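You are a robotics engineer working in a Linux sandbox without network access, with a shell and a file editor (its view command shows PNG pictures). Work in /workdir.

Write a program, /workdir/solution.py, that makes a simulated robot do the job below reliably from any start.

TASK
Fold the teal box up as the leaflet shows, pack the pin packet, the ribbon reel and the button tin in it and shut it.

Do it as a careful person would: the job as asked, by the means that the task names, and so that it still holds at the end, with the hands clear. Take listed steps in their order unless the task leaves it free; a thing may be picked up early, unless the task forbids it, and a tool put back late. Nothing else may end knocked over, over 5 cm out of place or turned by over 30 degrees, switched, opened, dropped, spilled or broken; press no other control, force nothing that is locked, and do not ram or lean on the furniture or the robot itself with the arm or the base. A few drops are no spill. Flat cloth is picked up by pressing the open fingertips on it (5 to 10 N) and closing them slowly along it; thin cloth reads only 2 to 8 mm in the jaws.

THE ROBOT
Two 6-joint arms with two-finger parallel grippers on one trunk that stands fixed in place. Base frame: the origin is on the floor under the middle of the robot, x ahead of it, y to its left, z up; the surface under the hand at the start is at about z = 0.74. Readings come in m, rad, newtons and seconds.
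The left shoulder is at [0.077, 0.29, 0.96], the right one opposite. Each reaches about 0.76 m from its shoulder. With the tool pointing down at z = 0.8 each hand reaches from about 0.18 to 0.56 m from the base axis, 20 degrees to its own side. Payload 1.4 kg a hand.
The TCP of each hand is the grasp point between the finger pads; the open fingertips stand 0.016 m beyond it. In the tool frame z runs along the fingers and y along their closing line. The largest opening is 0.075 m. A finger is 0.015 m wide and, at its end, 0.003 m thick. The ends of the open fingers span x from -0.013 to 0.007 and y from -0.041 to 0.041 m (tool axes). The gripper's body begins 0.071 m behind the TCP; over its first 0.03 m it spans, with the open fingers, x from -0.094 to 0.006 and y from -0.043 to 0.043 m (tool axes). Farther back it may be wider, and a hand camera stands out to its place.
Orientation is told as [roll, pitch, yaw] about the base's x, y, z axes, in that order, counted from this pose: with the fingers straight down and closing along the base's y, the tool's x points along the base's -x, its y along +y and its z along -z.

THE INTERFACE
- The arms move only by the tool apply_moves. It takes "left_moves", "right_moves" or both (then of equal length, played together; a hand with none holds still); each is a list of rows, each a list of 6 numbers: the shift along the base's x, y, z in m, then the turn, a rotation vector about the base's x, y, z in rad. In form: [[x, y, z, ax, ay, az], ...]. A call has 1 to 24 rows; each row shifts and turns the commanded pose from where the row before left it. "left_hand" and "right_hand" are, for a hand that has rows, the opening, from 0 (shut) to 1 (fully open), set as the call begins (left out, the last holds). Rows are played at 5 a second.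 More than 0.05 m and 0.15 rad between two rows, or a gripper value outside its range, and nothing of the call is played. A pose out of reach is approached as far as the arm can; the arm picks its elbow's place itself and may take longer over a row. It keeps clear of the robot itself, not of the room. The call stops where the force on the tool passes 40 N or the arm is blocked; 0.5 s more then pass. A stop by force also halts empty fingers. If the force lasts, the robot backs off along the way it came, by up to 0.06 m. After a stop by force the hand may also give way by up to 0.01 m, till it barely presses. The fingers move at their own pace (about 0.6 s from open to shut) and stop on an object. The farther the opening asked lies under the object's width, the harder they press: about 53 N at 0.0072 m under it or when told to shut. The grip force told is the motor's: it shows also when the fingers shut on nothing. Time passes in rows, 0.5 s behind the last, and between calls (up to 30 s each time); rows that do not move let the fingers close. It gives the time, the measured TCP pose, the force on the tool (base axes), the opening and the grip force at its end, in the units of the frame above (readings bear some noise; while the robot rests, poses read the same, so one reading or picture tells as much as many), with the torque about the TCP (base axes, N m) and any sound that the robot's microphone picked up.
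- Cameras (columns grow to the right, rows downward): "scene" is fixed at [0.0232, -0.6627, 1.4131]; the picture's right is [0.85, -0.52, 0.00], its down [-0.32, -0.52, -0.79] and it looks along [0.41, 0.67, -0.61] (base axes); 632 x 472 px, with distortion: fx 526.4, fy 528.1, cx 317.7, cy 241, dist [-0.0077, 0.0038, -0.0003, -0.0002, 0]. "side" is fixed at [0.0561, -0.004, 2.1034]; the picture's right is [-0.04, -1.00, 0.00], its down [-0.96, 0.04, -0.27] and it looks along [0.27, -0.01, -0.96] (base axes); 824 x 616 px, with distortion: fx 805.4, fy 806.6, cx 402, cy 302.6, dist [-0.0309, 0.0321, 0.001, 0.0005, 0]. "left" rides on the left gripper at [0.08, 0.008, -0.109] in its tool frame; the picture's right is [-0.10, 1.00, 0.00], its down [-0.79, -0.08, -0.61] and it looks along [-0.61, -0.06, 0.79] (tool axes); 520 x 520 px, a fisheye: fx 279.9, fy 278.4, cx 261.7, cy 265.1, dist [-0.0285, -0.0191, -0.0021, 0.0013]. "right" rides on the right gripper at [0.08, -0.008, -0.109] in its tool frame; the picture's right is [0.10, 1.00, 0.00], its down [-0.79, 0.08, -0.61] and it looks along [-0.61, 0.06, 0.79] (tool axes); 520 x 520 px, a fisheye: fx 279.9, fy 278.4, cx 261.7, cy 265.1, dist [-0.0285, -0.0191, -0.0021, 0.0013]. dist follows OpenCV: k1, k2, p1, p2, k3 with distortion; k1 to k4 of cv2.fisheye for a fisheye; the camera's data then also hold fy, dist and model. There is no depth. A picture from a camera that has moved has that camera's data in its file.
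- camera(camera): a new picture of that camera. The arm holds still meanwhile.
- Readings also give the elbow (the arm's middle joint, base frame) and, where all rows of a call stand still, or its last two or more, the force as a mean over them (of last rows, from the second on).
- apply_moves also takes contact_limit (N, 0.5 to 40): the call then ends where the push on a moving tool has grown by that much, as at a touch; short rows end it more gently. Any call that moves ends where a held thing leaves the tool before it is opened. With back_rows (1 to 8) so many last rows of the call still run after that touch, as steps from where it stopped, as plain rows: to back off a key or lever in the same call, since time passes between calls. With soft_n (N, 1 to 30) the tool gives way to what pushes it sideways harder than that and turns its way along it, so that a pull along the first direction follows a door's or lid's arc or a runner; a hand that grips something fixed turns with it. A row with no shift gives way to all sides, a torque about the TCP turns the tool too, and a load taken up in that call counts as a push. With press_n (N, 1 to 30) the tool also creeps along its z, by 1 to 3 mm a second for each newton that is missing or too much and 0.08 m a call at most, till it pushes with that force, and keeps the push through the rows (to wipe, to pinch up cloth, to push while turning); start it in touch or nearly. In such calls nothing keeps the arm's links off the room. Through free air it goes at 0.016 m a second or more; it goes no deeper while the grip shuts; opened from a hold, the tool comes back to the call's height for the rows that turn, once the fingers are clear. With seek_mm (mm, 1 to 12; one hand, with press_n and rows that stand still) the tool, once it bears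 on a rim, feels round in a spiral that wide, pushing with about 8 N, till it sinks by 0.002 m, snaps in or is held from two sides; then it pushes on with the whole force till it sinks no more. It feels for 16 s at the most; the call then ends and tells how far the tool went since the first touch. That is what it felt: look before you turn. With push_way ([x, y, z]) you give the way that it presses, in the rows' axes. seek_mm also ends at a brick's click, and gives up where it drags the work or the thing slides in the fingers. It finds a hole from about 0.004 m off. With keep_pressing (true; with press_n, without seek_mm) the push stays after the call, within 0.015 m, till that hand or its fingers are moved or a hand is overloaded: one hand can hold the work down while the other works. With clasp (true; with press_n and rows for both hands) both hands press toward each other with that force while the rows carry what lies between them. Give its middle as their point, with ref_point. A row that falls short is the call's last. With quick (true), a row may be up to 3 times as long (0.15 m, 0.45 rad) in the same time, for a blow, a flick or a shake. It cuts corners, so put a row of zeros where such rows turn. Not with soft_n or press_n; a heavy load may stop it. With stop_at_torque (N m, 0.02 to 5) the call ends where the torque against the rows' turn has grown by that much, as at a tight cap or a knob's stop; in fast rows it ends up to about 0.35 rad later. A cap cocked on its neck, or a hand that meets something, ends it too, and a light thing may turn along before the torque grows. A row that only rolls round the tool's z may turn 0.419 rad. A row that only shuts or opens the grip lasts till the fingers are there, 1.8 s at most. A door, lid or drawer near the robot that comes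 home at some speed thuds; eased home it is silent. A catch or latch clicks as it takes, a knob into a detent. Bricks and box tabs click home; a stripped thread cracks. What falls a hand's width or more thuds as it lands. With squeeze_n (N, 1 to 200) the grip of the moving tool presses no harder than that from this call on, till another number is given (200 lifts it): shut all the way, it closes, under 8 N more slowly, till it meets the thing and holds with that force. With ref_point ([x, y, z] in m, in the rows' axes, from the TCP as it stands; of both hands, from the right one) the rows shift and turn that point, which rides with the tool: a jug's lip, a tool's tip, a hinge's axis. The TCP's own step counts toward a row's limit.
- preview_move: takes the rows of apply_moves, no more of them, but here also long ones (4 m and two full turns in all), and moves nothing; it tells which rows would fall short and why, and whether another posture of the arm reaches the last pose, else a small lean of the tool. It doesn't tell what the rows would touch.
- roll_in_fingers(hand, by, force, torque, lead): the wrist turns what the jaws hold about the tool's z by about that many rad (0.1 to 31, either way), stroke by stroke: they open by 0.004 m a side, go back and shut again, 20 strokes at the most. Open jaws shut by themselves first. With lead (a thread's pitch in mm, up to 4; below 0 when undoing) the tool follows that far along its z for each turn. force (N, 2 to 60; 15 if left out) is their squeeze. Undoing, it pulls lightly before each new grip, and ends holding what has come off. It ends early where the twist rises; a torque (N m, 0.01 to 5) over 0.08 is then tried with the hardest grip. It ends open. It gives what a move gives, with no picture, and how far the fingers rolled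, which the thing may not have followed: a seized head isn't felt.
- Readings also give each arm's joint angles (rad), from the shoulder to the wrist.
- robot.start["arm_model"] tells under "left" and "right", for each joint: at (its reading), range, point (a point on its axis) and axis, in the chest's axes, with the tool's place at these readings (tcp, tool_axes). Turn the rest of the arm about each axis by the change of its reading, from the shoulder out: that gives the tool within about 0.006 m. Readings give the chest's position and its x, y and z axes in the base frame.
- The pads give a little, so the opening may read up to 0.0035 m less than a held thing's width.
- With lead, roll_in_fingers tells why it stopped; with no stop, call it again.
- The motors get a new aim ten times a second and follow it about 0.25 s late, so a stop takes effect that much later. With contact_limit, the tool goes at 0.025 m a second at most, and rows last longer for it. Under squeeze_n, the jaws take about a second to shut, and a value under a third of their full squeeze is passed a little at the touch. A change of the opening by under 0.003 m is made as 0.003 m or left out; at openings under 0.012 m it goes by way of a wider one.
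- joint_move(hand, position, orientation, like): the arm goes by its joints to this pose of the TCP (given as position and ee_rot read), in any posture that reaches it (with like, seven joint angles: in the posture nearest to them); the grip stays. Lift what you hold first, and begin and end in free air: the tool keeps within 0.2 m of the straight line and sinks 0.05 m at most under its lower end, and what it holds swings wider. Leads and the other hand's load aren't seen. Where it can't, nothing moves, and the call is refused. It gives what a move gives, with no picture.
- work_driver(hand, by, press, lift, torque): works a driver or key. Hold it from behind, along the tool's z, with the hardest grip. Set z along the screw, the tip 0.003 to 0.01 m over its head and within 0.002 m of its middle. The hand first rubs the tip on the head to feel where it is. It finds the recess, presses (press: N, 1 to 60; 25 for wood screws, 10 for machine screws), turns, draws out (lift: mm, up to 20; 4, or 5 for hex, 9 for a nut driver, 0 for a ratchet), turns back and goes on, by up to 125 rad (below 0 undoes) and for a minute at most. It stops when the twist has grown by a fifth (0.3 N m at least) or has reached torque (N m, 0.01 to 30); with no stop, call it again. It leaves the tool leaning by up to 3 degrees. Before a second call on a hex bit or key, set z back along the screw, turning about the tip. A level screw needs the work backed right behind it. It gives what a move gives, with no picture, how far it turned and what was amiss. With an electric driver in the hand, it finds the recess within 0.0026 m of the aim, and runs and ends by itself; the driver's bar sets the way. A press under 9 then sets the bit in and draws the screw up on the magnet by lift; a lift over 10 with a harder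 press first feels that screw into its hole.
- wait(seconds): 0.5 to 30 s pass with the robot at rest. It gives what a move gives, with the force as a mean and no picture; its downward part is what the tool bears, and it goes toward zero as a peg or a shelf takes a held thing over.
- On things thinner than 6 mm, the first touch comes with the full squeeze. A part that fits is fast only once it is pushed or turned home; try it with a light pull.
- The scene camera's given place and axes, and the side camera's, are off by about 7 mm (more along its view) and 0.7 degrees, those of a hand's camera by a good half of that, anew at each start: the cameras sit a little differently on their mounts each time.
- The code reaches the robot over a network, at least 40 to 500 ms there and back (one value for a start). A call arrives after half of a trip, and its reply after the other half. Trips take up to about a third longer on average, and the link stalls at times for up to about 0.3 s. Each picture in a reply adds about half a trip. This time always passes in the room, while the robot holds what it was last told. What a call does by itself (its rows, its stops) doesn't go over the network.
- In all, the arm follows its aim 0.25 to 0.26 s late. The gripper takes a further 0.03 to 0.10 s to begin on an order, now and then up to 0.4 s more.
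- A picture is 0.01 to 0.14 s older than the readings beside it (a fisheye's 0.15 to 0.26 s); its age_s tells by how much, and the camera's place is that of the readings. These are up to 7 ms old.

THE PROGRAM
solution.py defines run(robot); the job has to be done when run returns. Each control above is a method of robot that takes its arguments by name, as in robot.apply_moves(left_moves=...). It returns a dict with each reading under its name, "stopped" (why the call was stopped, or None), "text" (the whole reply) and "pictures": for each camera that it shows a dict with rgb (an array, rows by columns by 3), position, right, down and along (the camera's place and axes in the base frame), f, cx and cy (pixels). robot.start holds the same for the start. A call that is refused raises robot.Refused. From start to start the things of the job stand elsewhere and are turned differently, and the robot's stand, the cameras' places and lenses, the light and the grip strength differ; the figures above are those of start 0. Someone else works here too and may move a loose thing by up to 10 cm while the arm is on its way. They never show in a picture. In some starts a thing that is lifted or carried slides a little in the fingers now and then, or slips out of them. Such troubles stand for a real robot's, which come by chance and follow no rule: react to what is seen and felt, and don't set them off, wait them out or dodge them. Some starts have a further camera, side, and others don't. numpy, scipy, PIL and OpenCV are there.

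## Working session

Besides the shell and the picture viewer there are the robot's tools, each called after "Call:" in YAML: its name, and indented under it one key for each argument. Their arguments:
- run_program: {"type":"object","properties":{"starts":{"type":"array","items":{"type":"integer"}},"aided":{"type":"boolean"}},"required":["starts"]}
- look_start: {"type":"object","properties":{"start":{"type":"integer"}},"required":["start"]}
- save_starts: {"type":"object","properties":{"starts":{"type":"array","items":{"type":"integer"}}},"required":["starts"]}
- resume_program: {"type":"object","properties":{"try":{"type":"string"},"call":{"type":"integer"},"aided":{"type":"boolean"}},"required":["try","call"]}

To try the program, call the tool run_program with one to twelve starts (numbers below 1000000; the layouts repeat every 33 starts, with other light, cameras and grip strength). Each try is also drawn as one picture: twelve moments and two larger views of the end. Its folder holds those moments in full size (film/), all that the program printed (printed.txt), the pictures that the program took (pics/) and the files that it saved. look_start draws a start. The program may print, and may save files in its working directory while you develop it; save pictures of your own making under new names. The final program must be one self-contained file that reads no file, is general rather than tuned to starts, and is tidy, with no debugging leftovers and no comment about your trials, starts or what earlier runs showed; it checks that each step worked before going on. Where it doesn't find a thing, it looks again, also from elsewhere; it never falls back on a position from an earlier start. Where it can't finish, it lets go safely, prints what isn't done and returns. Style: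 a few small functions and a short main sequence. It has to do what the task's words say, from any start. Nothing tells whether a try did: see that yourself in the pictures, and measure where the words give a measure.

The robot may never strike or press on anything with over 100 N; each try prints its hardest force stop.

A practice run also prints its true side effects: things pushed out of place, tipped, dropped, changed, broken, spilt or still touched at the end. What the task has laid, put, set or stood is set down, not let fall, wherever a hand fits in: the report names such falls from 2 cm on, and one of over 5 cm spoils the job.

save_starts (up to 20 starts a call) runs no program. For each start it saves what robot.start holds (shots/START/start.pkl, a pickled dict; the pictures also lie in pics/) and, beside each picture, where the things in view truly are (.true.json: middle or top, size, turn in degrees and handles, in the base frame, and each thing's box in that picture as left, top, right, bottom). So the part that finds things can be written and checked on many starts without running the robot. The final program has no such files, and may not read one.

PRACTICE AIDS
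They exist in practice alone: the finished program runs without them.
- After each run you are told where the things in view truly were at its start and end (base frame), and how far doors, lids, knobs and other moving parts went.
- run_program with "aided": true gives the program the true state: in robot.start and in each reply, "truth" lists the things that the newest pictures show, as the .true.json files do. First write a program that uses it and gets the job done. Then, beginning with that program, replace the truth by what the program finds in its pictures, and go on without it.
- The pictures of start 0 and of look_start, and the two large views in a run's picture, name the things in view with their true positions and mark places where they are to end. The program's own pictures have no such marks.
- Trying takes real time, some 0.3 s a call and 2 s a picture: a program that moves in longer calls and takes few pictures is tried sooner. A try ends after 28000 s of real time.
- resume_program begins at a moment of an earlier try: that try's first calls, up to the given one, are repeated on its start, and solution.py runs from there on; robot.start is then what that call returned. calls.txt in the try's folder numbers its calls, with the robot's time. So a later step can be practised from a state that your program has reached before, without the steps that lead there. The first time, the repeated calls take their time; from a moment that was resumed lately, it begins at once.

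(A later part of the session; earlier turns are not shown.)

View /workdir/view/o.png

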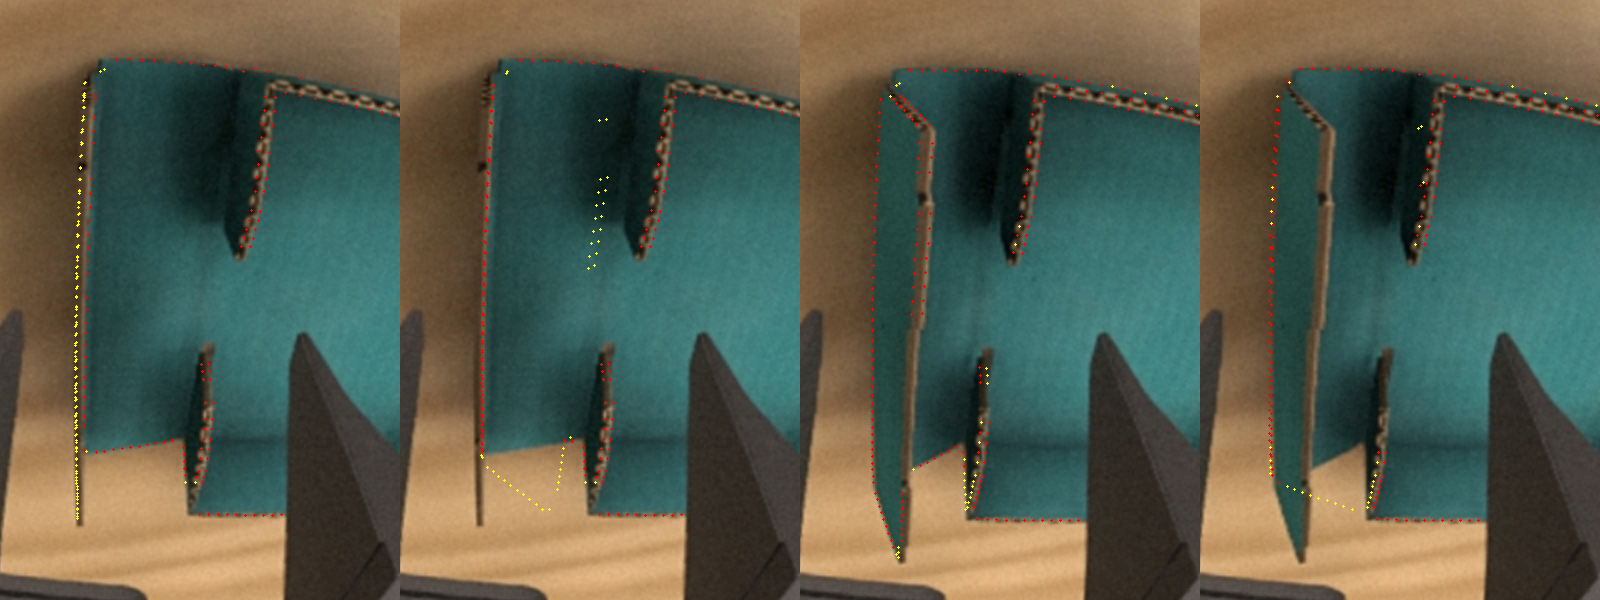

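```bash
cd /workdir; wc -l src/*.py dev/*.py; cat src/a_base.py src/b_arm.py
```

```text
    92 src/a_base.py
   253 src/b_arm.py
    78 src/c_cam.py
    90 src/d_box.py
   209 src/e_see.py
    60 src/f_goods.py
   159 src/g_job.py
   396 src/h_fold.py
   252 src/i_lid.py
    23 dev/avg.py
    47 dev/avg2.py
    15 dev/cam.py
    28 dev/clash.py
    29 dev/dry.py
    43 dev/dry2.py
     5 dev/ed.py
    62 dev/fing.py
    70 dev/flatfit.py
    19 dev/fr.py
    31 dev/geo.py
    54 dev/harness.py
    40 dev/kin.py
    17 dev/kp.py
    80 dev/lib.py
   287 dev/ops.py
    14 dev/ov.py
    15 dev/plan.py
    16 dev/prev.py
    15 dev/prev2.py
    22 dev/reach.py
    14 dev/sheet.py
    13 dev/sidefirst.py
    11 dev/summ.py
    10 dev/t1.py
    10 dev/t10.py
    11 dev/t2.py
     9 dev/t3.py
    11 dev/t4.py
    16 dev/t5.py
    10 dev/t6.py
    14 dev/t7.py
    11 dev/t8.py
    11 dev/t9.py
    20 dev/trays.py
  2692 total
import cv2
import numpy as np
from scipy.linalg import block_diag
from scipy.ndimage import map_coordinates
from scipy.optimize import least_squares
from scipy.spatial.transform import Rotation

# Lengths are in mm, hinge angles in degrees, joint angles in rad, poses are 4 x 4 matrices.
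HANDS = ("left", "right")
TABLE, TABLE_FAR = 740.0, 780.0
X, Y, Z = np.eye(3)
DOWN = np.diag([-1.0, 1.0, -1.0])


class Trouble(Exception):
    """A step that could not be done."""


# ---------------------------------------------------------------- geometry

def turn(vector):
    return cv2.Rodrigues(np.asarray(vector, float))[0]


def turn_of(rotation):
    return Rotation.from_matrix(rotation).as_rotvec()


def spin(axis, degrees):
    return turn(np.asarray(axis, float) * np.radians(degrees))


def pose(position=(0, 0, 0), rotation=np.eye(3)):
    out = np.eye(4)
    out[:3, :3], out[:3, 3] = rotation, position
    return out


def about(point, rotation):
    return pose(point - rotation @ point, rotation)


def inverse(frame):
    return pose(-frame[:3, :3].T @ frame[:3, 3], frame[:3, :3].T)


def carry(frame, points):
    return np.asarray(points, float) @ frame[:3, :3].T + frame[:3, 3]


def unit(vector):
    return np.asarray(vector, float) / np.maximum(np.linalg.norm(vector, axis=-1, keepdims=True), 1e-9)


def between(a, b, share):
    return pose(a[:3, 3] + share * (b[:3, 3] - a[:3, 3]),
                turn(share * turn_of(b[:3, :3] @ a[:3, :3].T)) @ a[:3, :3])


def step_between(a, b):
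    return np.r_[b[:3, 3] - a[:3, 3], turn_of(b[:3, :3] @ a[:3, :3].T)]


def nudged(frame, step):
    return pose(frame[:3, 3] + step[:3], turn(step[3:]) @ frame[:3, :3])



def distance(a, b):
    """How far apart two poses are, in mm; a turn counts as it moves a point 150 mm out."""
    step = step_between(a, b)
    return max(np.linalg.norm(step[:3]), 150 * np.linalg.norm(step[3:]))


def raised(tool, height):
    return pose(height * Z) @ tool


def drawn_back(tool, length):
    return tool @ pose(-length * Z)


def sin(degrees):
    return np.sin(np.radians(degrees))


def cos(degrees):
    return np.cos(np.radians(degrees))


def heading(vector):
    return np.degrees(np.arctan2(vector[1], vector[0]))

# ---------------------------------------------------------------- arms

LIMITS = np.array([[-2.5, -1.536, 0.035, -1.536, -1.536, -2.059], [2.5, 2.059, 3.054, 1.536, 1.536, 2.059]])
AXES = np.array([Z, Y, Y, Y, X, Z])
LINKS = np.array([(20, 0, 0), (0, 0, 264), (-60, 0, 245), (0, 0, 74), (0, 0, 0), (44, 0, 166.3)])
STIFFNESS = 1000 * np.array([80.0, 80, 80, 10, 10, 10])   # N mm / rad
FRICTION = np.array([7.0, 21, 16, 15, 16, 15]) / 1000     # rad that a joint trails its command
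OPEN = 75.0
TIP = np.array([0, 0, 16.0])
# Balls (x, y, z, radius) round a hand, in its tool frame.
HAND_BALLS = np.array([(x, y, -78, 27) for x in (-18, -70) for y in (-38, 0, 38)] + [
    (-44, 0, -125, 40), (-44, 0, -170, 42), (35, 0, -118, 22), (80, 0, -118, 28), (-24, 0, -40, 30), (-8, 0, -12, 15)])


def pushing(tool, force, at=TIP, torque=(0, 0, 0)):
    """A stop of a route where the tool's point at pushes with a force."""
    return tool, np.r_[force, np.cross(tool[:3, :3] @ at, force) + torque]


def split(stop):
    return stop if isinstance(stop, tuple) else (stop, np.zeros(6))


def clearance(these, those):
    return (np.linalg.norm(these[:, None, :3] - those[:, :3], axis=-1) - these[:, 3:] - those[:, 3]).min()


def hand_at(point, along, closing, at=TIP):
    """The tool pose that has its point at there, with the fingers along one way and closing along another."""
    z = unit(along)
    y = unit(closing - z * (z @ closing))
    rotation = np.c_[np.cross(y, z), y, z]
    return pose(point - rotation @ at, rotation)


class Arm:
    """Kinematics of one arm, with what is known of its friction and of its reading's error."""

    def __init__(self, name, start):
        self.name = name
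        self.base = 1000 * np.array(start["chest position"]) + (60, 300 if name == "left" else -300, 0)
        self.error, self.mount = np.zeros(6), None
        self.read(start)
        self.begin_at(self.joints)

    def begin_at(self, joints):
        self.aim, self.sent, self.command = joints.copy(), joints.copy(), self.forward(joints)
        self.way, self.load, self.trail = np.zeros(6), np.zeros(6), np.array([FRICTION, -FRICTION])
        self.adrift = False

    def read(self, reply):
        rotation = Rotation.from_euler("xyz", reply[self.name + "_ee_rot"]).as_matrix() @ DOWN
        self.joints = self.solve(pose(1000 * np.array(reply[self.name + "_position"]), rotation))[0]
        self.gap = 1000 * reply[self.name + "_finger_gap"]
        self.force = np.array(reply[self.name + "_wrist_force"])

    def chain(self, joints):
        """The point and the axis of each joint, and the tool's pose."""
        points, axes, rotation = [self.base], [], np.eye(3)
        for axis, link, angle in zip(AXES, LINKS, joints):
            axes.append(rotation @ axis)
            rotation = rotation @ turn(axis * angle)
            points.append(points[-1] + rotation @ link)
        return np.array(points[:-1]), np.array(axes), pose(points[-1], rotation)

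    def forward(self, joints):
        return self.chain(joints)[2]

    def solve(self, tool):
        """Joint angles for a tool pose, and how far (rad) they keep from their limits."""
        x, y, z = carry(tool, -LINKS[5]) - self.base
        swivel = np.arctan2(y, x)
        wrist = turn(-swivel * Z) @ tool[:3, :3]
        pitch = np.arctan2(wrist[0, 2], wrist[2, 2]) % (2 * np.pi)
        out, up = np.hypot(x, y) - LINKS[0, 0] - LINKS[3, 2] * np.sin(pitch), z - LINKS[3, 2] * np.cos(pitch)
        upper, fore = np.linalg.norm(LINKS[1:3], axis=1)
        stretch = (out ** 2 + up ** 2 - upper ** 2 - fore ** 2) / (2 * upper * fore)
        bend = np.arccos(np.clip(stretch, -1, 1))
        shoulder = np.arctan2(out, up) - np.arctan2(fore * np.sin(bend), upper + fore * np.cos(bend))
        elbow = bend - np.arctan2(LINKS[2, 0], LINKS[2, 2])
        joints = np.array([swivel, shoulder, elbow, pitch - shoulder - elbow,
                           -np.arcsin(np.clip(wrist[1, 2], -1, 1)), np.arctan2(wrist[1, 0], wrist[1, 1])])
        return joints, min((joints - LIMITS[0]).min(), (LIMITS[1] - joints).min(), 2 * (0.98 - stretch))

    def balls(self, joints):
        points, _, tool = self.chain(joints)
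        return np.r_[np.c_[carry(tool, HAND_BALLS[:, :3]), HAND_BALLS[:, 3]],
                     np.c_[np.linspace(points[2], points[3], 6), [42] * 6]]

    def room(self, stops, obstacles):
        """How far (rad, or their like) a route keeps from the joints' ends, the robot's stand and some balls."""
        least = np.inf
        for stop in stops:
            joints, room = self.solve(split(stop)[0])
            balls = self.balls(joints)
            x, y, z = (balls[:, :3] - self.base).T
            stand = np.linalg.norm(np.maximum([x - 115, np.abs(balls[:, 1]) - 435, z + 48], 0), axis=0)
            column = np.hypot(np.hypot(x, y), np.maximum(z - 80, 0)) - 65
            least = min(least, room, ((np.minimum(stand, column) - balls[:, 3]).min() - 8) / 150,
                        clearance(balls, obstacles) / 150)
        return least

    def where(self):
        return self.forward(self.joints + self.error)

    def goal(self):
        return self.forward(self.aim + self.error)

    def bending(self, tool, load):
        """How far the joints give under a load, and the share of it that the robot lets the command lead by."""
        points, axes, _ = self.chain(self.solve(tool)[0])
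        levers = np.cross(axes, tool[:3, 3] - points)
        bend = (levers @ load[:3] + axes @ load[3:]) / STIFFNESS
        return bend, 1 / max(1, np.linalg.norm(bend @ axes) / 0.29, np.linalg.norm(bend @ levers) / 112)

    def missing_force(self):
        """The force at the fingertips that would bring them from where they are to their goal."""
        points, axes, tool = self.chain(self.joints + self.error)
        levers = np.cross(axes, carry(tool, TIP) - points)
        return np.linalg.solve(levers.T @ (levers / STIFFNESS[:, None]), carry(self.goal(), TIP) - carry(tool, TIP))

    def row(self, target, load):
        """The row that brings the tool to a true pose, where it exerts load (force, torque about the TCP)."""
        aim = self.solve(target)[0] - self.error
        self.way = np.clip(self.way + (aim - self.aim) / 0.001, -1, 1)
        self.aim, self.load = aim, load
        lead = np.where(self.way > 0, self.trail[0], self.trail[1]) * np.abs(self.way)
        bend, share = self.bending(target, load)
        self.sent = np.clip(aim + lead + share * bend, LIMITS[0] + 0.01, LIMITS[1] - 0.01)
        command = self.forward(self.sent)
        step, self.command = step_between(self.command, command), command
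        return step * [0.001, 0.001, 0.001, 1, 1, 1]

    def learn_friction(self, before):
        moved = self.joints - before
        for side, ran in enumerate([(moved > 0.004) & (self.way > 0.99), (moved < -0.004) & (self.way < -0.99)]):
            change = np.clip(self.sent - self.joints - self.trail[side], -0.008, 0.008)
            self.trail[side] += 0.4 * change * ran

    def line(self, stops, speed=15.0):
        """Rows along straight lines through stops, each a pose or a (pose, load); speed is in mm a row."""
        here, load, path = self.goal(), self.load, []
        for stop in stops:
            target, push = split(stop)
            count = 1 + int(max(distance(here, target), 3 * np.linalg.norm((push - load)[:3])) / speed)
            path += [(between(here, target, k / count), load + (push - load) * k / count)
                     for k in range(1, count + 1)]
            here, load = target, push
        return path

    def swing(self, target):
        """Rows through free air that turn each joint evenly, and never sink under the lower end."""
        first, last = self.aim + self.error, self.solve(target)[0]
        floor = min(self.goal()[2, 3], target[2, 3])
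        count = 2 + int(max(np.abs(last - first).max() / 0.13, np.linalg.norm((target - self.goal())[:3, 3]) / 40))
        tools = [self.forward(joints) for joints in np.linspace(first, last, count)[1:]]
        highs = [raised(tool, max(0, floor - tool[2, 3])) for tool in tools]
        return [split(high if self.solve(high)[1] > 0 else tool) for tool, high in zip(tools, highs)]


class Rig:
    """Both arms and their cameras."""

    def __init__(self, robot):
        self.robot, self.reply = robot, robot.start
        self.arms = {name: Arm(name, robot.start) for name in HANDS}

    def take_in(self, reply):
        self.reply = reply
        for arm in self.arms.values():
            arm.read(reply)

    def play(self, hand, path, gap=None, rest=0, free=False, **options):
        """Run a list of (pose, load), one a row; free tells that the hand touches nothing on the way."""
        arm, rows = self.arms[hand], []
        if min(arm.solve(tool)[1] for tool, _ in path) < -0.03:
            raise Trouble(f"a pose is out of the {hand} hand's reach")
        for tool, load in path:
            step = arm.row(tool, load)
            parts = 1 + int(max(np.linalg.norm(step[:3]) / 0.048, np.linalg.norm(step[3:]) / 0.145))
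            rows += [(step / parts).tolist()] * parts
        rows += [[0.0] * 6] * rest
        if gap is not None:
            options[hand + "_hand"] = float(np.clip(gap / OPEN, 0, 1))
        before = arm.joints
        for first in range(0, len(rows), 24):
            self.take_in(self.robot.apply_moves(**{hand + "_moves": rows[first:first + 24]}, **options))
            if self.reply["stopped"] or "out of reach" in self.reply["text"]:
                arm.begin_at(arm.joints)
                arm.adrift = True
                raise Trouble("a move was cut short: " + str(self.reply["stopped"] or "out of reach"))
        if free:
            arm.learn_friction(before)

    def move(self, hand, *stops, speed=15.0, **options):
        self.play(hand, self.arms[hand].line(stops, speed), **options)

    def insist(self, hand, way, most=9.0):
        """Go through (stop, gap) against a load that is not well known: what one falls short by is added at the next."""
        arm, extra = self.arms[hand], np.zeros(3)
        for stop, gap in way:
            tool, load = split(stop)
            self.move(hand, (tool, load + pushing(tool, extra)[1]), gap=gap, speed=8, rest=1)
            extra += 0.7 * arm.missing_force()
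            extra *= most / max(most, np.linalg.norm(extra))

    def grip(self, hand, gap, squeeze=200, rest=0):
        """Work the fingers where the hand is, and tell how far they stay apart."""
        arm = self.arms[hand]
        self.play(hand, [(arm.goal(), arm.load)], gap, rest, squeeze_n=squeeze)
        return arm.gap

    def wait(self, seconds):
        self.take_in(self.robot.wait(seconds=seconds))

    def travel(self, hand, target, over=65, **options):
        """Go through free air to a pose, with the fingertips at least so high over the table on the way."""
        arm = self.arms[hand]
        start, end = (raised(tool, max(0, TABLE + over - carry(tool, TIP)[2])) for tool in (arm.goal(), target))
        if distance(arm.goal(), target) > 35:
            if distance(arm.goal(), start) > 8:
                self.move(hand, start, speed=25)
            self.play(hand, arm.swing(end), rest=1, free=True, **options)
        if distance(arm.goal(), target) > 0.1:
            self.move(hand, target, rest=1, free=True, **options)
        self.settle(hand)

    def settle(self, hand, within=2.0):
        """Creep in free air till the readings agree with the goal."""
        arm = self.arms[hand]
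        target = arm.goal()
        if arm.adrift:
            self.realign(hand)
        for _ in range(3):
            if distance(arm.where(), target) < within:
                return
            short, arm.aim = arm.sent - arm.joints, arm.joints.copy()
            for side, stuck in enumerate([short > arm.trail[0], short < arm.trail[1]]):
                arm.trail[side] += np.clip(short - arm.trail[side], -0.008, 0.008) * stuck
            self.move(hand, target, speed=6, rest=1, free=True)

    def realign(self, hand):
        """After a stop the robot's command is not known exactly: set it anew."""
        arm = self.arms[hand]
        tool = arm.forward(arm.aim)
        angles = Rotation.from_matrix(tool[:3, :3] @ DOWN).as_euler("xyz")
        try:
            reply = self.robot.joint_move(hand=hand, position=(tool[:3, 3] / 1000).tolist(), orientation=angles.tolist())
        except self.robot.Refused:
            return
        self.take_in(reply)
        arm.begin_at(arm.aim)
```

```bash
cd /workdir; cat src/c_cam.py src/d_box.py
```

```text
# ---------------------------------------------------------------- cameras

class View:
    """A hand camera's picture; card is 1 on the teal box, 0 on the robot's dark parts and -1 elsewhere."""

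    def __init__(self, picture):
        self.lens, self.rgb = picture, np.asarray(picture["rgb"])
        self.colour = cv2.GaussianBlur(self.rgb.astype(np.float32), (0, 0), 0.6)
        grey = np.median(self.colour[455:500, 225:295], axis=(0, 1))   # the gripper's body
        self.colour *= grey.mean() / grey
        red, green, blue = np.moveaxis(self.colour, -1, 0)
        self.teal = (green + blue - 2 * red) / (red + green + blue + 30)
        dull = (np.abs(self.teal - 0.01) < 0.12) & (self.colour.max(-1) < 1.9 * grey.mean() + 10)
        square = np.ones((5, 5), np.uint8)
        self.blind = cv2.dilate(cv2.morphologyEx(dull.astype(np.uint8), cv2.MORPH_OPEN, square), square)
        self.card = np.where(self.teal > 0.14, 1, self.blind - 1.0).astype(np.float32)

    def project(self, points, camera):
        """Pixels of points, for a camera's pose (x right, y down, z along the view)."""
        lens, k = self.lens, self.lens["dist"]
        x, y, z = np.moveaxis(carry(inverse(camera), points), -1, 0)
        radius = np.maximum(np.hypot(x, y), 1e-9)
        angle = np.arctan2(radius, z)
        scale = angle * np.polyval([k[3], k[2], k[1], k[0], 1], np.minimum(angle ** 2, 2.5)) / radius
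        return np.stack([lens["f"] * x * scale + lens["cx"], lens["fy"] * y * scale + lens["cy"]], -1)

    def across(self, points, tangents, camera):
        """Pixels of points on an edge, and the edge's normals in the picture."""
        pixels = self.project(points, camera)
        along = unit(self.project(points + 0.5 * tangents, camera) - pixels)
        return pixels, np.c_[along[:, 1], -along[:, 0]]

    def sample(self, image, pixels):
        if image.ndim == 3:
            return np.stack([self.sample(image[..., k], pixels) for k in range(3)], -1)
        return map_coordinates(image, [pixels[..., 1], pixels[..., 0]], order=1)


def peaks(strength, offsets):
    """Place and height of the highest peak in each row."""
    best, rows = np.clip(strength.argmax(1), 1, strength.shape[1] - 2), np.arange(len(strength))
    a, b, c = (strength[rows, best + k] for k in (-1, 0, 1))
    shift = np.clip(0.5 * (a - c) / np.minimum(a - 2 * b + c, -1e-3), -1, 1)
    return offsets[best] + shift * (offsets[1] - offsets[0]), b


def finger_edges():
    """Points and tangents of the open fingers' outline as the hand's camera sees it, in the tool frame."""
    lines = [[(6, 40.3, 15), (6, 44.7, -10)], [(6, 46.4, -15), (6, 60.8, -50)], [(6, 37.9, 15.5), (6, 39.5, 15.5)],
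             [(-6.5, 37.5, 14), (-18.7, 37.5, 0)], [(-18.7, 37.5, 0), (-34.8, 37.5, -25)]]
    points, tangents = [], []
    for a, b in np.concatenate([lines, np.array(lines) * [1, -1, 1]]):
        count = 3 + int(np.linalg.norm(b - a) / 2.5)
        points += list(np.linspace(a, b, count))
        tangents += [unit(b - a)] * count
    return np.array(points), np.array(tangents)


def find_mount(view, name):
    """The pose of a hand's camera in its tool frame, from the open fingers in its picture."""
    s = 1 if name == "right" else -1
    axes = np.array([[0.0975 * s, 0.9952, 0], [-0.787, 0.0771 * s, -0.6121], [-0.6092, 0.0596 * s, 0.7908]]).T
    built, shift = pose([80, -8 * s, -109], turn(turn_of(axes))), np.zeros(6)
    points, tangents = finger_edges()
    for reach in (14, 10, 7, 5, 3, 2, 2):
        pixels, normals = view.across(points, tangents, nudged(built, shift))
        offsets = np.arange(-reach - 0.5, reach + 0.6, 0.5)
        colours = view.sample(view.colour, pixels[:, None] + normals[:, None] * offsets[:, None])
        change = colours[:, 2:] - colours[:, :-2]
        offset, height = peaks(np.linalg.norm(change - 0.7 * change.mean(-1, keepdims=True), axis=-1), offsets[1:-1])
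        found, normals = pixels + normals * offset[:, None], normals * (height > 4)[:, None]
        fit = least_squares(lambda x: np.r_[((view.project(points, nudged(built, x)) - found) * normals).sum(1),
                                            x[:3] / 4, x[3:] / 0.005],
                            shift, loss="soft_l1", f_scale=0.5, x_scale=[1, 1, 1, 0.01, 0.01, 0.01])
        shift = fit.x
    return nudged(built, shift), np.mean(np.minimum(np.abs(fit.fun[:-6]), 2) + (height <= 4))


# ---------------------------------------------------------------- the box

# The box's frame: the origin is under the middle of its bottom, y runs toward the lid, z up.
CARD = 2.7
MIDDLE = np.array([0, 65.0, 0])


def both_ways(half):
    return half + [(-x, y) for x, y in reversed(half)]


def blank_panels():
    """For each panel of the flat blank: its parent, a point of its crease, the way away from it, its outline."""
    panels = {
        "bottom": (None, (0, 0), (0, 1), both_ways([(81.5, -76.6), (81.5, 76.6)])),
        "front": ("bottom", (0, -76.6), (0, -1), both_ways([(82.6, -119.7), (82.6, -76.6)])),
        "rim": ("front", (0, -119.7), (0, -1), both_ways([(78.6, -126.4), (78.8, -119.7)])),
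        "inner": ("rim", (0, -126.4), (0, -1), both_ways([(27, -166.3), (29, -169), (61, -169), (63, -166.3),
                                                          (75.7, -166.3), (78.6, -126.4)])),
        "back": ("bottom", (0, 76.6), (0, 1), both_ways([(81.5, 76.6), (81.5, 119.7)])),
        "lid": ("back", (0, 119.7), (0, 1), both_ways([(77.1, 119.7), (77.1, 262.7)])),
        "flap": ("lid", (0, 262.7), (0, 1), both_ways([(72.7, 262.7), (60.5, 298.5)])),
    }
    for side, s in (("left", -1), ("right", 1)):
        for name, parent, (x, y), (dx, dy), outline in [
            ("side", "bottom", (81.5, 0), (1, 0), [(81.5, -73.2), (124.6, -73.2), (124.6, 73.2), (81.5, 73.2)]),
            ("front ear", side + " side", (103.5, -73.2), (0, -1),
             [(84.7, -73.2), (84.7, -127.3), (112, -127.3), (122.6, -107), (122.6, -73.2)]),
            ("back ear", side + " side", (103.5, 73.2), (0, 1),
             [(84.7, 73.2), (122.6, 73.2), (122.6, 104), (112.5, 124.5), (84.7, 124.5)]),
            ("wing", "lid", (77.1, 191.2), (1, 0),
             [(77.1, 126), (86.5, 130), (97, 140), (104, 150), (112, 166.5), (112, 244), (77.1, 257.5)]),
        ]:
            panels[f"{side} {name}"] = (parent, (s * x, y), (s * dx, dy), [(s * u, v) for u, v in outline[::s]])
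    return panels


PANELS = blank_panels()
HINGES = list(PANELS)[1:]
SIDES, ROLLED = ("left side", "right side"), ("front", "rim", "inner")


def crease(name):
    """A panel's own frame in the flat blank: x along its crease, y away from it, z to its inner face."""
    _, point, away, _ = PANELS[name]
    away = np.r_[away, 0.0]
    return pose(np.r_[point, CARD / 2], np.c_[np.cross(away, Z), away, Z])


CREASES = {name: crease(name) for name in PANELS}
JOINTS = {name: inverse(CREASES[PANELS[name][0]]) @ CREASES[name] for name in HINGES}
OUTLINES = {name: carry(inverse(CREASES[name]), np.c_[panel[3], [CARD / 2] * len(panel[3])])[:, :2]
            for name, panel in PANELS.items()}


class Box:
    """Where the box is believed to be, and how far each crease is folded."""

    def __init__(self, place, angles=None):
        self.place = np.array(place, float)
        self.angles = dict(angles or dict.fromkeys(HINGES, 0.0))

    def frame(self):
        return pose([self.place[0], self.place[1], TABLE], spin(Z, self.place[2]))

    def bent(self, angles):
        return Box(self.place, {**self.angles, **angles})

    def moved(self, place):
        return Box(place, self.angles)

    def panels(self):
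        frames = {"bottom": self.frame() @ CREASES["bottom"]}
        for name in HINGES:
            frames[name] = frames[PANELS[name][0]] @ JOINTS[name] @ pose(rotation=spin(X, self.angles[name]))
        return frames

    def hinge(self, name):
        """The frame that a panel has when its own crease is flat."""
        return self.bent({name: 0.0}).panels()[name]


def centred(box, middle, yaw):
    """The box turned to yaw, with the middle of its blank at a point."""
    return box.moved(np.r_[(middle[:2] - (spin(Z, yaw) @ MIDDLE)[:2]), yaw])


def lineage(name):
    return [name] + lineage(PANELS[name][0]) if name else []
```

```bash
cd /workdir; cat src/e_see.py src/f_goods.py
```

```text
# ---------------------------------------------------------------- seeing the box

def hull_sides(outline):
    hull = cv2.convexHull(outline.astype(np.float32))[:, 0].astype(float)
    along = unit(np.roll(hull, -1, 0) - hull)
    out = np.c_[along[:, 1], -along[:, 0]]
    return out, (hull * out).sum(1)


def border_points(name, spacing=4.0):
    """Points round a panel in its own frame, the outward normals there, and which lie on cut edges."""
    outline, points, normals = OUTLINES[name], [], []
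    for a, b in zip(outline, np.roll(outline, -1, 0)):
        length = np.linalg.norm(b - a)
        if length > 6:
            along, count = (b - a) / length, int(length / spacing)
            points += [a + along * (1.5 + (length - 3) * (k + 0.5) / count) for k in range(count)]
            normals += [(along[1], -along[0])] * count
    points, cut = np.pad(points, ((0, 0), (0, 1))), np.ones(len(points), bool)
    for other in HINGES:
        if name in (other, PANELS[other][0]):
            x, y, _ = (points if other == name else carry(inverse(JOINTS[other]), points)).T
            root = OUTLINES[other][np.abs(OUTLINES[other][:, 1]) < 0.1, 0]
            cut &= (np.abs(y) > 0.1) | (x < root.min()) | (x > root.max())
    return points, np.pad(normals, ((0, 0), (0, 1))), cut


HULLS = {name: hull_sides(OUTLINES[name]) for name in PANELS}
BORDERS = {name: border_points(name) for name in PANELS}


def outline_points(box):
    return np.concatenate([carry(frame, BORDERS[name][0]) for name, frame in box.panels().items()])


def first_hit(frames, eye, points):
    """How far along the ray from eye to each point (1 is at the point) the box is first met."""
    nearest = np.full(len(points), np.inf)
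    for name, frame in frames.items():
        start, rays = carry(inverse(frame), eye), (points - eye) @ frame[:3, :3]
        for face in (-CARD / 2, CARD / 2):
            share = (face - start[2]) / (rays[:, 2] + 1e-9)
            beyond = (start[:2] + share[:, None] * rays[:, :2]) @ HULLS[name][0].T - HULLS[name][1]
            nearest = np.where((share > 0) & (beyond.max(1) < 0), np.minimum(nearest, share), nearest)
    return nearest


def box_edges(box, view, camera):
    """Where teal should end in a picture: the panel, the place in it, the pixel and the way out of the teal."""
    frames, eye, parts = box.panels(), camera[:3, 3], []
    for index, (name, frame) in enumerate(frames.items()):
        points, out, cut = BORDERS[name]
        seen_from = carry(inverse(frame), eye)
        rays, near = seen_from - points, np.sign(seen_from[2]) * CARD / 2 * Z
        width = CARD * view.lens["f"] * (unit(rays) * out).sum(1) / np.linalg.norm(rays, axis=1)
        along = np.cross(Z, out)
        aside = unit(np.cross(along, rays))
        aside *= np.sign((aside * out).sum(1))[:, None]
        parts.append([np.full(len(points), index), cut, width, points + near, points - near,
                      carry(frame, points + near), carry(frame, points - near),
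                      along @ frame[:3, :3].T, aside @ frame[:3, :3].T])
    panel, cut, width, near, far, near_at, far_at, along, aside = (np.concatenate(part) for part in zip(*parts))
    rim = np.where((width > 0)[:, None], far_at, near_at)
    distance = np.linalg.norm(rim - eye, axis=1)
    beyond = rim + aside * (2.5 * distance / view.lens["f"])[:, None]
    hits = first_hit(frames, eye, np.r_[beyond, (rim + beyond) / 2, near_at - 0.3 * aside]).reshape(3, -1)
    behind, before = (hits[:2].min(0) - 1) * distance, (hits[2] - 1) * distance
    clear, shown = np.isinf(behind), (behind > 6) & (before > -6)
    brown = shown & cut & (width > 1.2)
    outer = ~cut & (width > 0)
    keep = np.r_[(shown & clear & ~outer) | brown, (shown & clear & outer) | (brown & ~clear)]
    world, way = np.r_[near_at, far_at], np.r_[aside, np.where(clear[:, None], aside, -aside)]
    pixels, normals = view.across(world, np.r_[along, along], camera)
    normals *= np.sign(((view.project(world + way, camera) - pixels) * normals).sum(1))[:, None]
    keep &= (pixels > 3).all(1) & (pixels < np.array(view.rgb.shape[1::-1]) - 4).all(1)
    keep &= view.sample(view.blind, pixels) == 0
    return np.r_[panel, panel][keep], np.r_[near, far][keep], pixels[keep], normals[keep]


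def teal_ends(view, pixels, normals, reach):
    """For each pixel, how far along its normal the teal ends, and whether it does so within reach."""
    offsets = np.arange(-reach - 2, reach + 2.1, 0.5)
    line = pixels[:, None] + normals[:, None] * offsets[:, None]
    teal, red = view.sample(view.teal, line), view.sample(view.colour[..., 0], line)
    drop = teal[:, :-8] - np.minimum(teal[:, 8:], teal[:, 6:-2])
    border = (teal[:, :-8] > 0.16) & (drop > 0.13) & (view.sample(view.blind, line[:, 4:-4]) == 0)
    rise = np.minimum((red[:, 5:-3] - red[:, 3:-5]) / (red[:, 4:-4] + 100), 0.5)
    offset, height = peaks(rise * border * (1 - 0.4 * (offsets[4:-4] / reach) ** 2), offsets[4:-4])
    return offset, height > 0.025


def agreement(box, view, camera):
    """For each panel, how many of its edge points the picture bears out, and how many it does not."""
    panel, _, pixels, normals = box_edges(box, view, camera)
    found = teal_ends(view, pixels, normals, 1.5)[1]
    return np.array([np.bincount(panel[which], minlength=len(PANELS)) for which in (found, ~found)])


def table_points(middle, half, cell, height):
    steps = np.arange(-half, half + 0.1, cell)
    return np.stack(np.broadcast_arrays(middle[0] + steps[:, None], middle[1] + steps, height), -1)


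def search_box(box, view, camera, reach, yaws, cell=3.0):
    """The place, within reach and among these turns, where the box's outline covers the most teal."""
    half, middle = 258.0, carry(box.frame(), MIDDLE)
    points = table_points(middle, half + reach, cell, TABLE + CARD)
    seen = view.sample(view.card, view.project(points, camera)) * (points[..., 0] < TABLE_FAR)
    eye, best = camera[:3, 3], (-np.inf, box)
    for yaw in yaws:
        trial = centred(box, middle, box.place[2] + yaw)
        mask = np.zeros((int(2 * half / cell) + 1,) * 2, np.uint8)
        for name, frame in trial.panels().items():
            rays = carry(frame, np.pad(OUTLINES[name], ((0, 0), (0, 1)))) - eye
            shadow = eye + rays * ((TABLE + CARD - eye[2]) / np.minimum(rays[:, 2], -20))[:, None]
            cv2.fillPoly(mask, [np.round(16 * (shadow - middle + half)[:, 1::-1] / cell).astype(np.int32)], 1, shift=4)
        scores = cv2.matchTemplate(seen.astype(np.float32), mask.astype(np.float32), cv2.TM_CCORR)
        shift = cell * np.array(np.unravel_index(scores.argmax(), scores.shape)) - reach
        if scores.max() > best[0]:
            best = scores.max(), box.moved(trial.place + np.r_[shift, 0])
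    return best[1]


def state_of(error, box):
    return np.r_[error, box.place, [box.angles[name] for name in HINGES]]


def box_of(state):
    return Box(state[6:9], dict(zip(HINGES, state[9:])))


def fit_state(state, prior, spreads, view, camera_at, reaches, ignored=()):
    """Fit the arm's errors, the box's place and its hinges to a picture; also gives what the picture alone says."""
    def misses(trial):
        frames = np.array(list(box_of(trial).panels().values()))[panel]
        world = np.einsum("kij,kj->ki", frames[:, :3, :3], local) + frames[:, :3, 3]
        return ((view.project(world, camera_at(trial[:6])) - found) * normals).sum(1)

    for reach in reaches:
        panel, local, pixels, normals = box_edges(box_of(state), view, camera_at(state[:6]))
        offset, good = teal_ends(view, pixels, normals, reach)
        good &= ~np.isin(np.array(list(PANELS))[panel], ignored)
        panel, local, normals = panel[good], local[good], normals[good]
        found = pixels[good] + normals * offset[good, None]
        miss = misses(state)
        slope = np.array([(misses(state + 1e-4 * e) - miss) / 1e-4 if e @ spreads else 0 * miss
                          for e in np.eye(len(state))]).T
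        miss, trial = miss + slope @ (prior - state), state
        for scale in np.maximum(reach * np.array([0.6, 0.4, 0.3, 0.2, 0.15, 0.15]), 0.7):
            weight = 1 / (1 + ((miss + slope @ (trial - prior)) / scale) ** 2) ** 2 / max(1.5, scale) ** 2
            stiffness, pull = slope.T @ (weight[:, None] * slope), -slope.T @ (weight * miss)
            trial = prior + spreads ** 2 * np.linalg.solve(np.eye(len(state)) + stiffness * spreads ** 2, pull)
        state = trial
    return state, stiffness, pull + stiffness @ prior


def fold_choices(box, name, near):
    """Other angles for a hinge; the three of the front wall are tried together, and only near what is expected."""
    if name not in ROLLED:
        return [{name: angle} for angle in range(-32 if "ear" in name else 0, 128, 4)]
    front, curl = box.angles["front"], box.angles["rim"] + box.angles["inner"]
    fronts, curls = (range(-20, 21, 4), range(-50, 51, 5)) if near else (range(-90, 91, 6), range(-180, 181, 8))
    return [{"front": front + a, "rim": share * (curl + b), "inner": (1 - share) * (curl + b)}
            for a in fronts for b in curls for share, most in ((0.1, 70), (0.46, 185))
            if -3 < front + a < 94 and -3 < curl + b < most and (curl + b < 125 or front + a > 80)]


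def coverage(box, view, camera):
    """How many more teal pixels than others the box covers in a picture."""
    mask = np.zeros(view.card.shape, np.uint8)
    for name, frame in box.panels().items():
        cv2.fillPoly(mask, [np.round(8 * view.project(carry(frame, BORDERS[name][0]), camera)).astype(np.int32)], 1, shift=3)
    return view.card[mask > 0].sum()


def review_folds(box, view, camera, unsure):
    """Try other angles for the hinges that are unsure, and for those whose panels the picture belies."""
    def merit(choice):
        change = sum(abs(angle - box.angles[name]) for name, angle in choice.items())
        return coverage(box.bent(choice), view, camera) / 15 - 0.08 * change

    def full_merit(choice):
        agreed, refuted = agreement(box.bent(choice), view, camera).sum(1)
        return merit(choice) + agreed - refuted

    belied = [name for name, agreed, refuted in zip(PANELS, *agreement(box, view, camera))
              if refuted > max(8, agreed) and name in HINGES and name not in ("rim", *unsure)]
    for name in [name for name in unsure if name not in ROLLED[1:]] + belied:
        choices = sorted(fold_choices(box, name, name in unsure), key=merit)[-40:]
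        choice = max(choices, key=full_merit)
        if full_merit(choice) > full_merit({}) + 20 * (name in belied):
            box = box.bent(choice)
    return box


def see_box(box, view, camera_at, error, error_spread, unsure):
    """Match the box to a picture; unsure are the hinges that have just been worked."""
    ignored = [name for name in HINGES if set(lineage(name)) & set(unsure)]
    prior, spreads = state_of(error, box), np.r_[error_spread, 30, 30, 10, [0] * len(HINGES)]
    state = fit_state(prior, prior, spreads, view, camera_at, (24, 14, 8, 5, 3), ignored)[0]
    agreed, refuted = agreement(box_of(state), view, camera_at(state[:6])).sum(1)
    if agreed > 0.6 * refuted:
        state[9:] = prior[9:] = state_of(error, review_folds(box_of(state), view, camera_at(state[:6]), unsure))[9:]
    spreads[9:] = [6 if name in unsure else 2.5 * (abs(angle) > 4) for name, angle in zip(HINGES, state[9:])]
    state, stiffness, pull = fit_state(state, prior, spreads, view, camera_at, (5, 3, 2, 2))
    agreed, refuted = agreement(box_of(state), view, camera_at(state[:6])).sum(1)
    return agreed / (agreed + refuted + 15), prior[9:], spreads[9:], stiffness, pull


# ---------------------------------------------------------------- seeing the goods

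PACKET, REEL, TIN = "pin packet", "ribbon reel", "button tin"
SIZES = {PACKET: (90, 42), REEL: (50, 50), TIN: (49, 49)}
TALL, TRAY = 20.0, 6.0


def colour_mark(name, colours):
    """How much each pixel looks like the packet's red stripe, the reel's pink or the tin's yellow."""
    red, green, blue = np.moveaxis(colours / (colours.sum(-1, keepdims=True) + 30), -1, 0)
    if name == PACKET:
        return np.clip((np.minimum(red - green, red + blue - 2 * green) - 0.06) / 0.1, 0, 1)
    if name == REEL:
        return np.maximum(np.clip((np.minimum(red, blue) - green - 0.005) / 0.03, 0, 1), 0.6 * (colours.min(-1) > 228))
    return np.clip((np.minimum(2 * green - red - blue, red - blue) - 0.03) / 0.07, 0, 1)


def edge_ways(image):
    """The direction of the edge at each pixel as cosine and sine of twice its angle, faded where it is weak."""
    du, dv = (cv2.Sobel(image, cv2.CV_32F, *order).reshape(*image.shape[:2], -1) / 8 for order in ((0, 1), (1, 0)))
    uu, vv, uv = (du * du).sum(-1), (dv * dv).sum(-1), (du * dv).sum(-1)
    return np.stack([uu - vv, 2 * uv], -1) / (uu + vv + 0.03 ** 2)[..., None]


def top_template(name, yaw, cell):
    """The outline of a thing's top, and where its colour mark lies."""
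    x, y, _ = np.moveaxis(table_points((0, 0), 54, cell, 0.0) @ spin(Z, yaw), -1, 0)
    length, width = SIZES[name]
    if name == PACKET:
        beyond, mark = np.maximum(np.abs(x) - length / 2, np.abs(y) - width / 2), (np.abs(x) < 42) & (np.abs(y + 17) < 3)
    else:
        beyond = np.hypot(x, y) - width / 2
        mark = (beyond < -3) - 0.5 * (np.abs(beyond - 14) < 3)
    band = np.clip(1 - np.abs(beyond) / (1.5 * cell), 0, 1)
    outline = edge_ways(beyond.astype(np.float32)) * band[..., None] / band.sum()
    return outline.astype(np.float32), (mark / (mark > 0).sum()).astype(np.float32)


def match_top(name, view, camera, middle, reach, yaws, cell):
    points = table_points(middle, reach + 54, cell, middle[2] + TALL / 2)
    colours = cv2.GaussianBlur(view.sample(view.colour, view.project(points, camera)), (0, 0), 0.7)
    edges, marks = edge_ways(np.log(colours + 40) * (2 / cell)), colour_mark(name, colours) * (points[..., 0] < TABLE_FAR)
    best = (-np.inf, None)
    for yaw in yaws if name == PACKET else [0]:
        outline, mark = top_template(name, yaw, cell)
        scores = (cv2.matchTemplate(edges, outline, cv2.TM_CCORR)
                  * np.clip(2.5 * cv2.matchTemplate(marks.astype(np.float32), mark, cv2.TM_CCORR), 0, 1))
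        if scores.max() > best[0]:
            shift = cell * np.array(np.unravel_index(scores.argmax(), scores.shape)) - reach
            best = scores.max(), (middle + np.r_[shift, 0], yaw)
    return best


def see_thing(name, view, camera, middle, reach):
    """How well a thing is seen within reach of a point, and its pose."""
    _, (middle, yaw) = match_top(name, view, camera, middle, reach, range(0, 360, 6), 2)
    score, (middle, yaw) = match_top(name, view, camera, middle, 5, yaw + np.arange(-4, 5), 1)
    return score, pose(middle, spin(Z, yaw))
```

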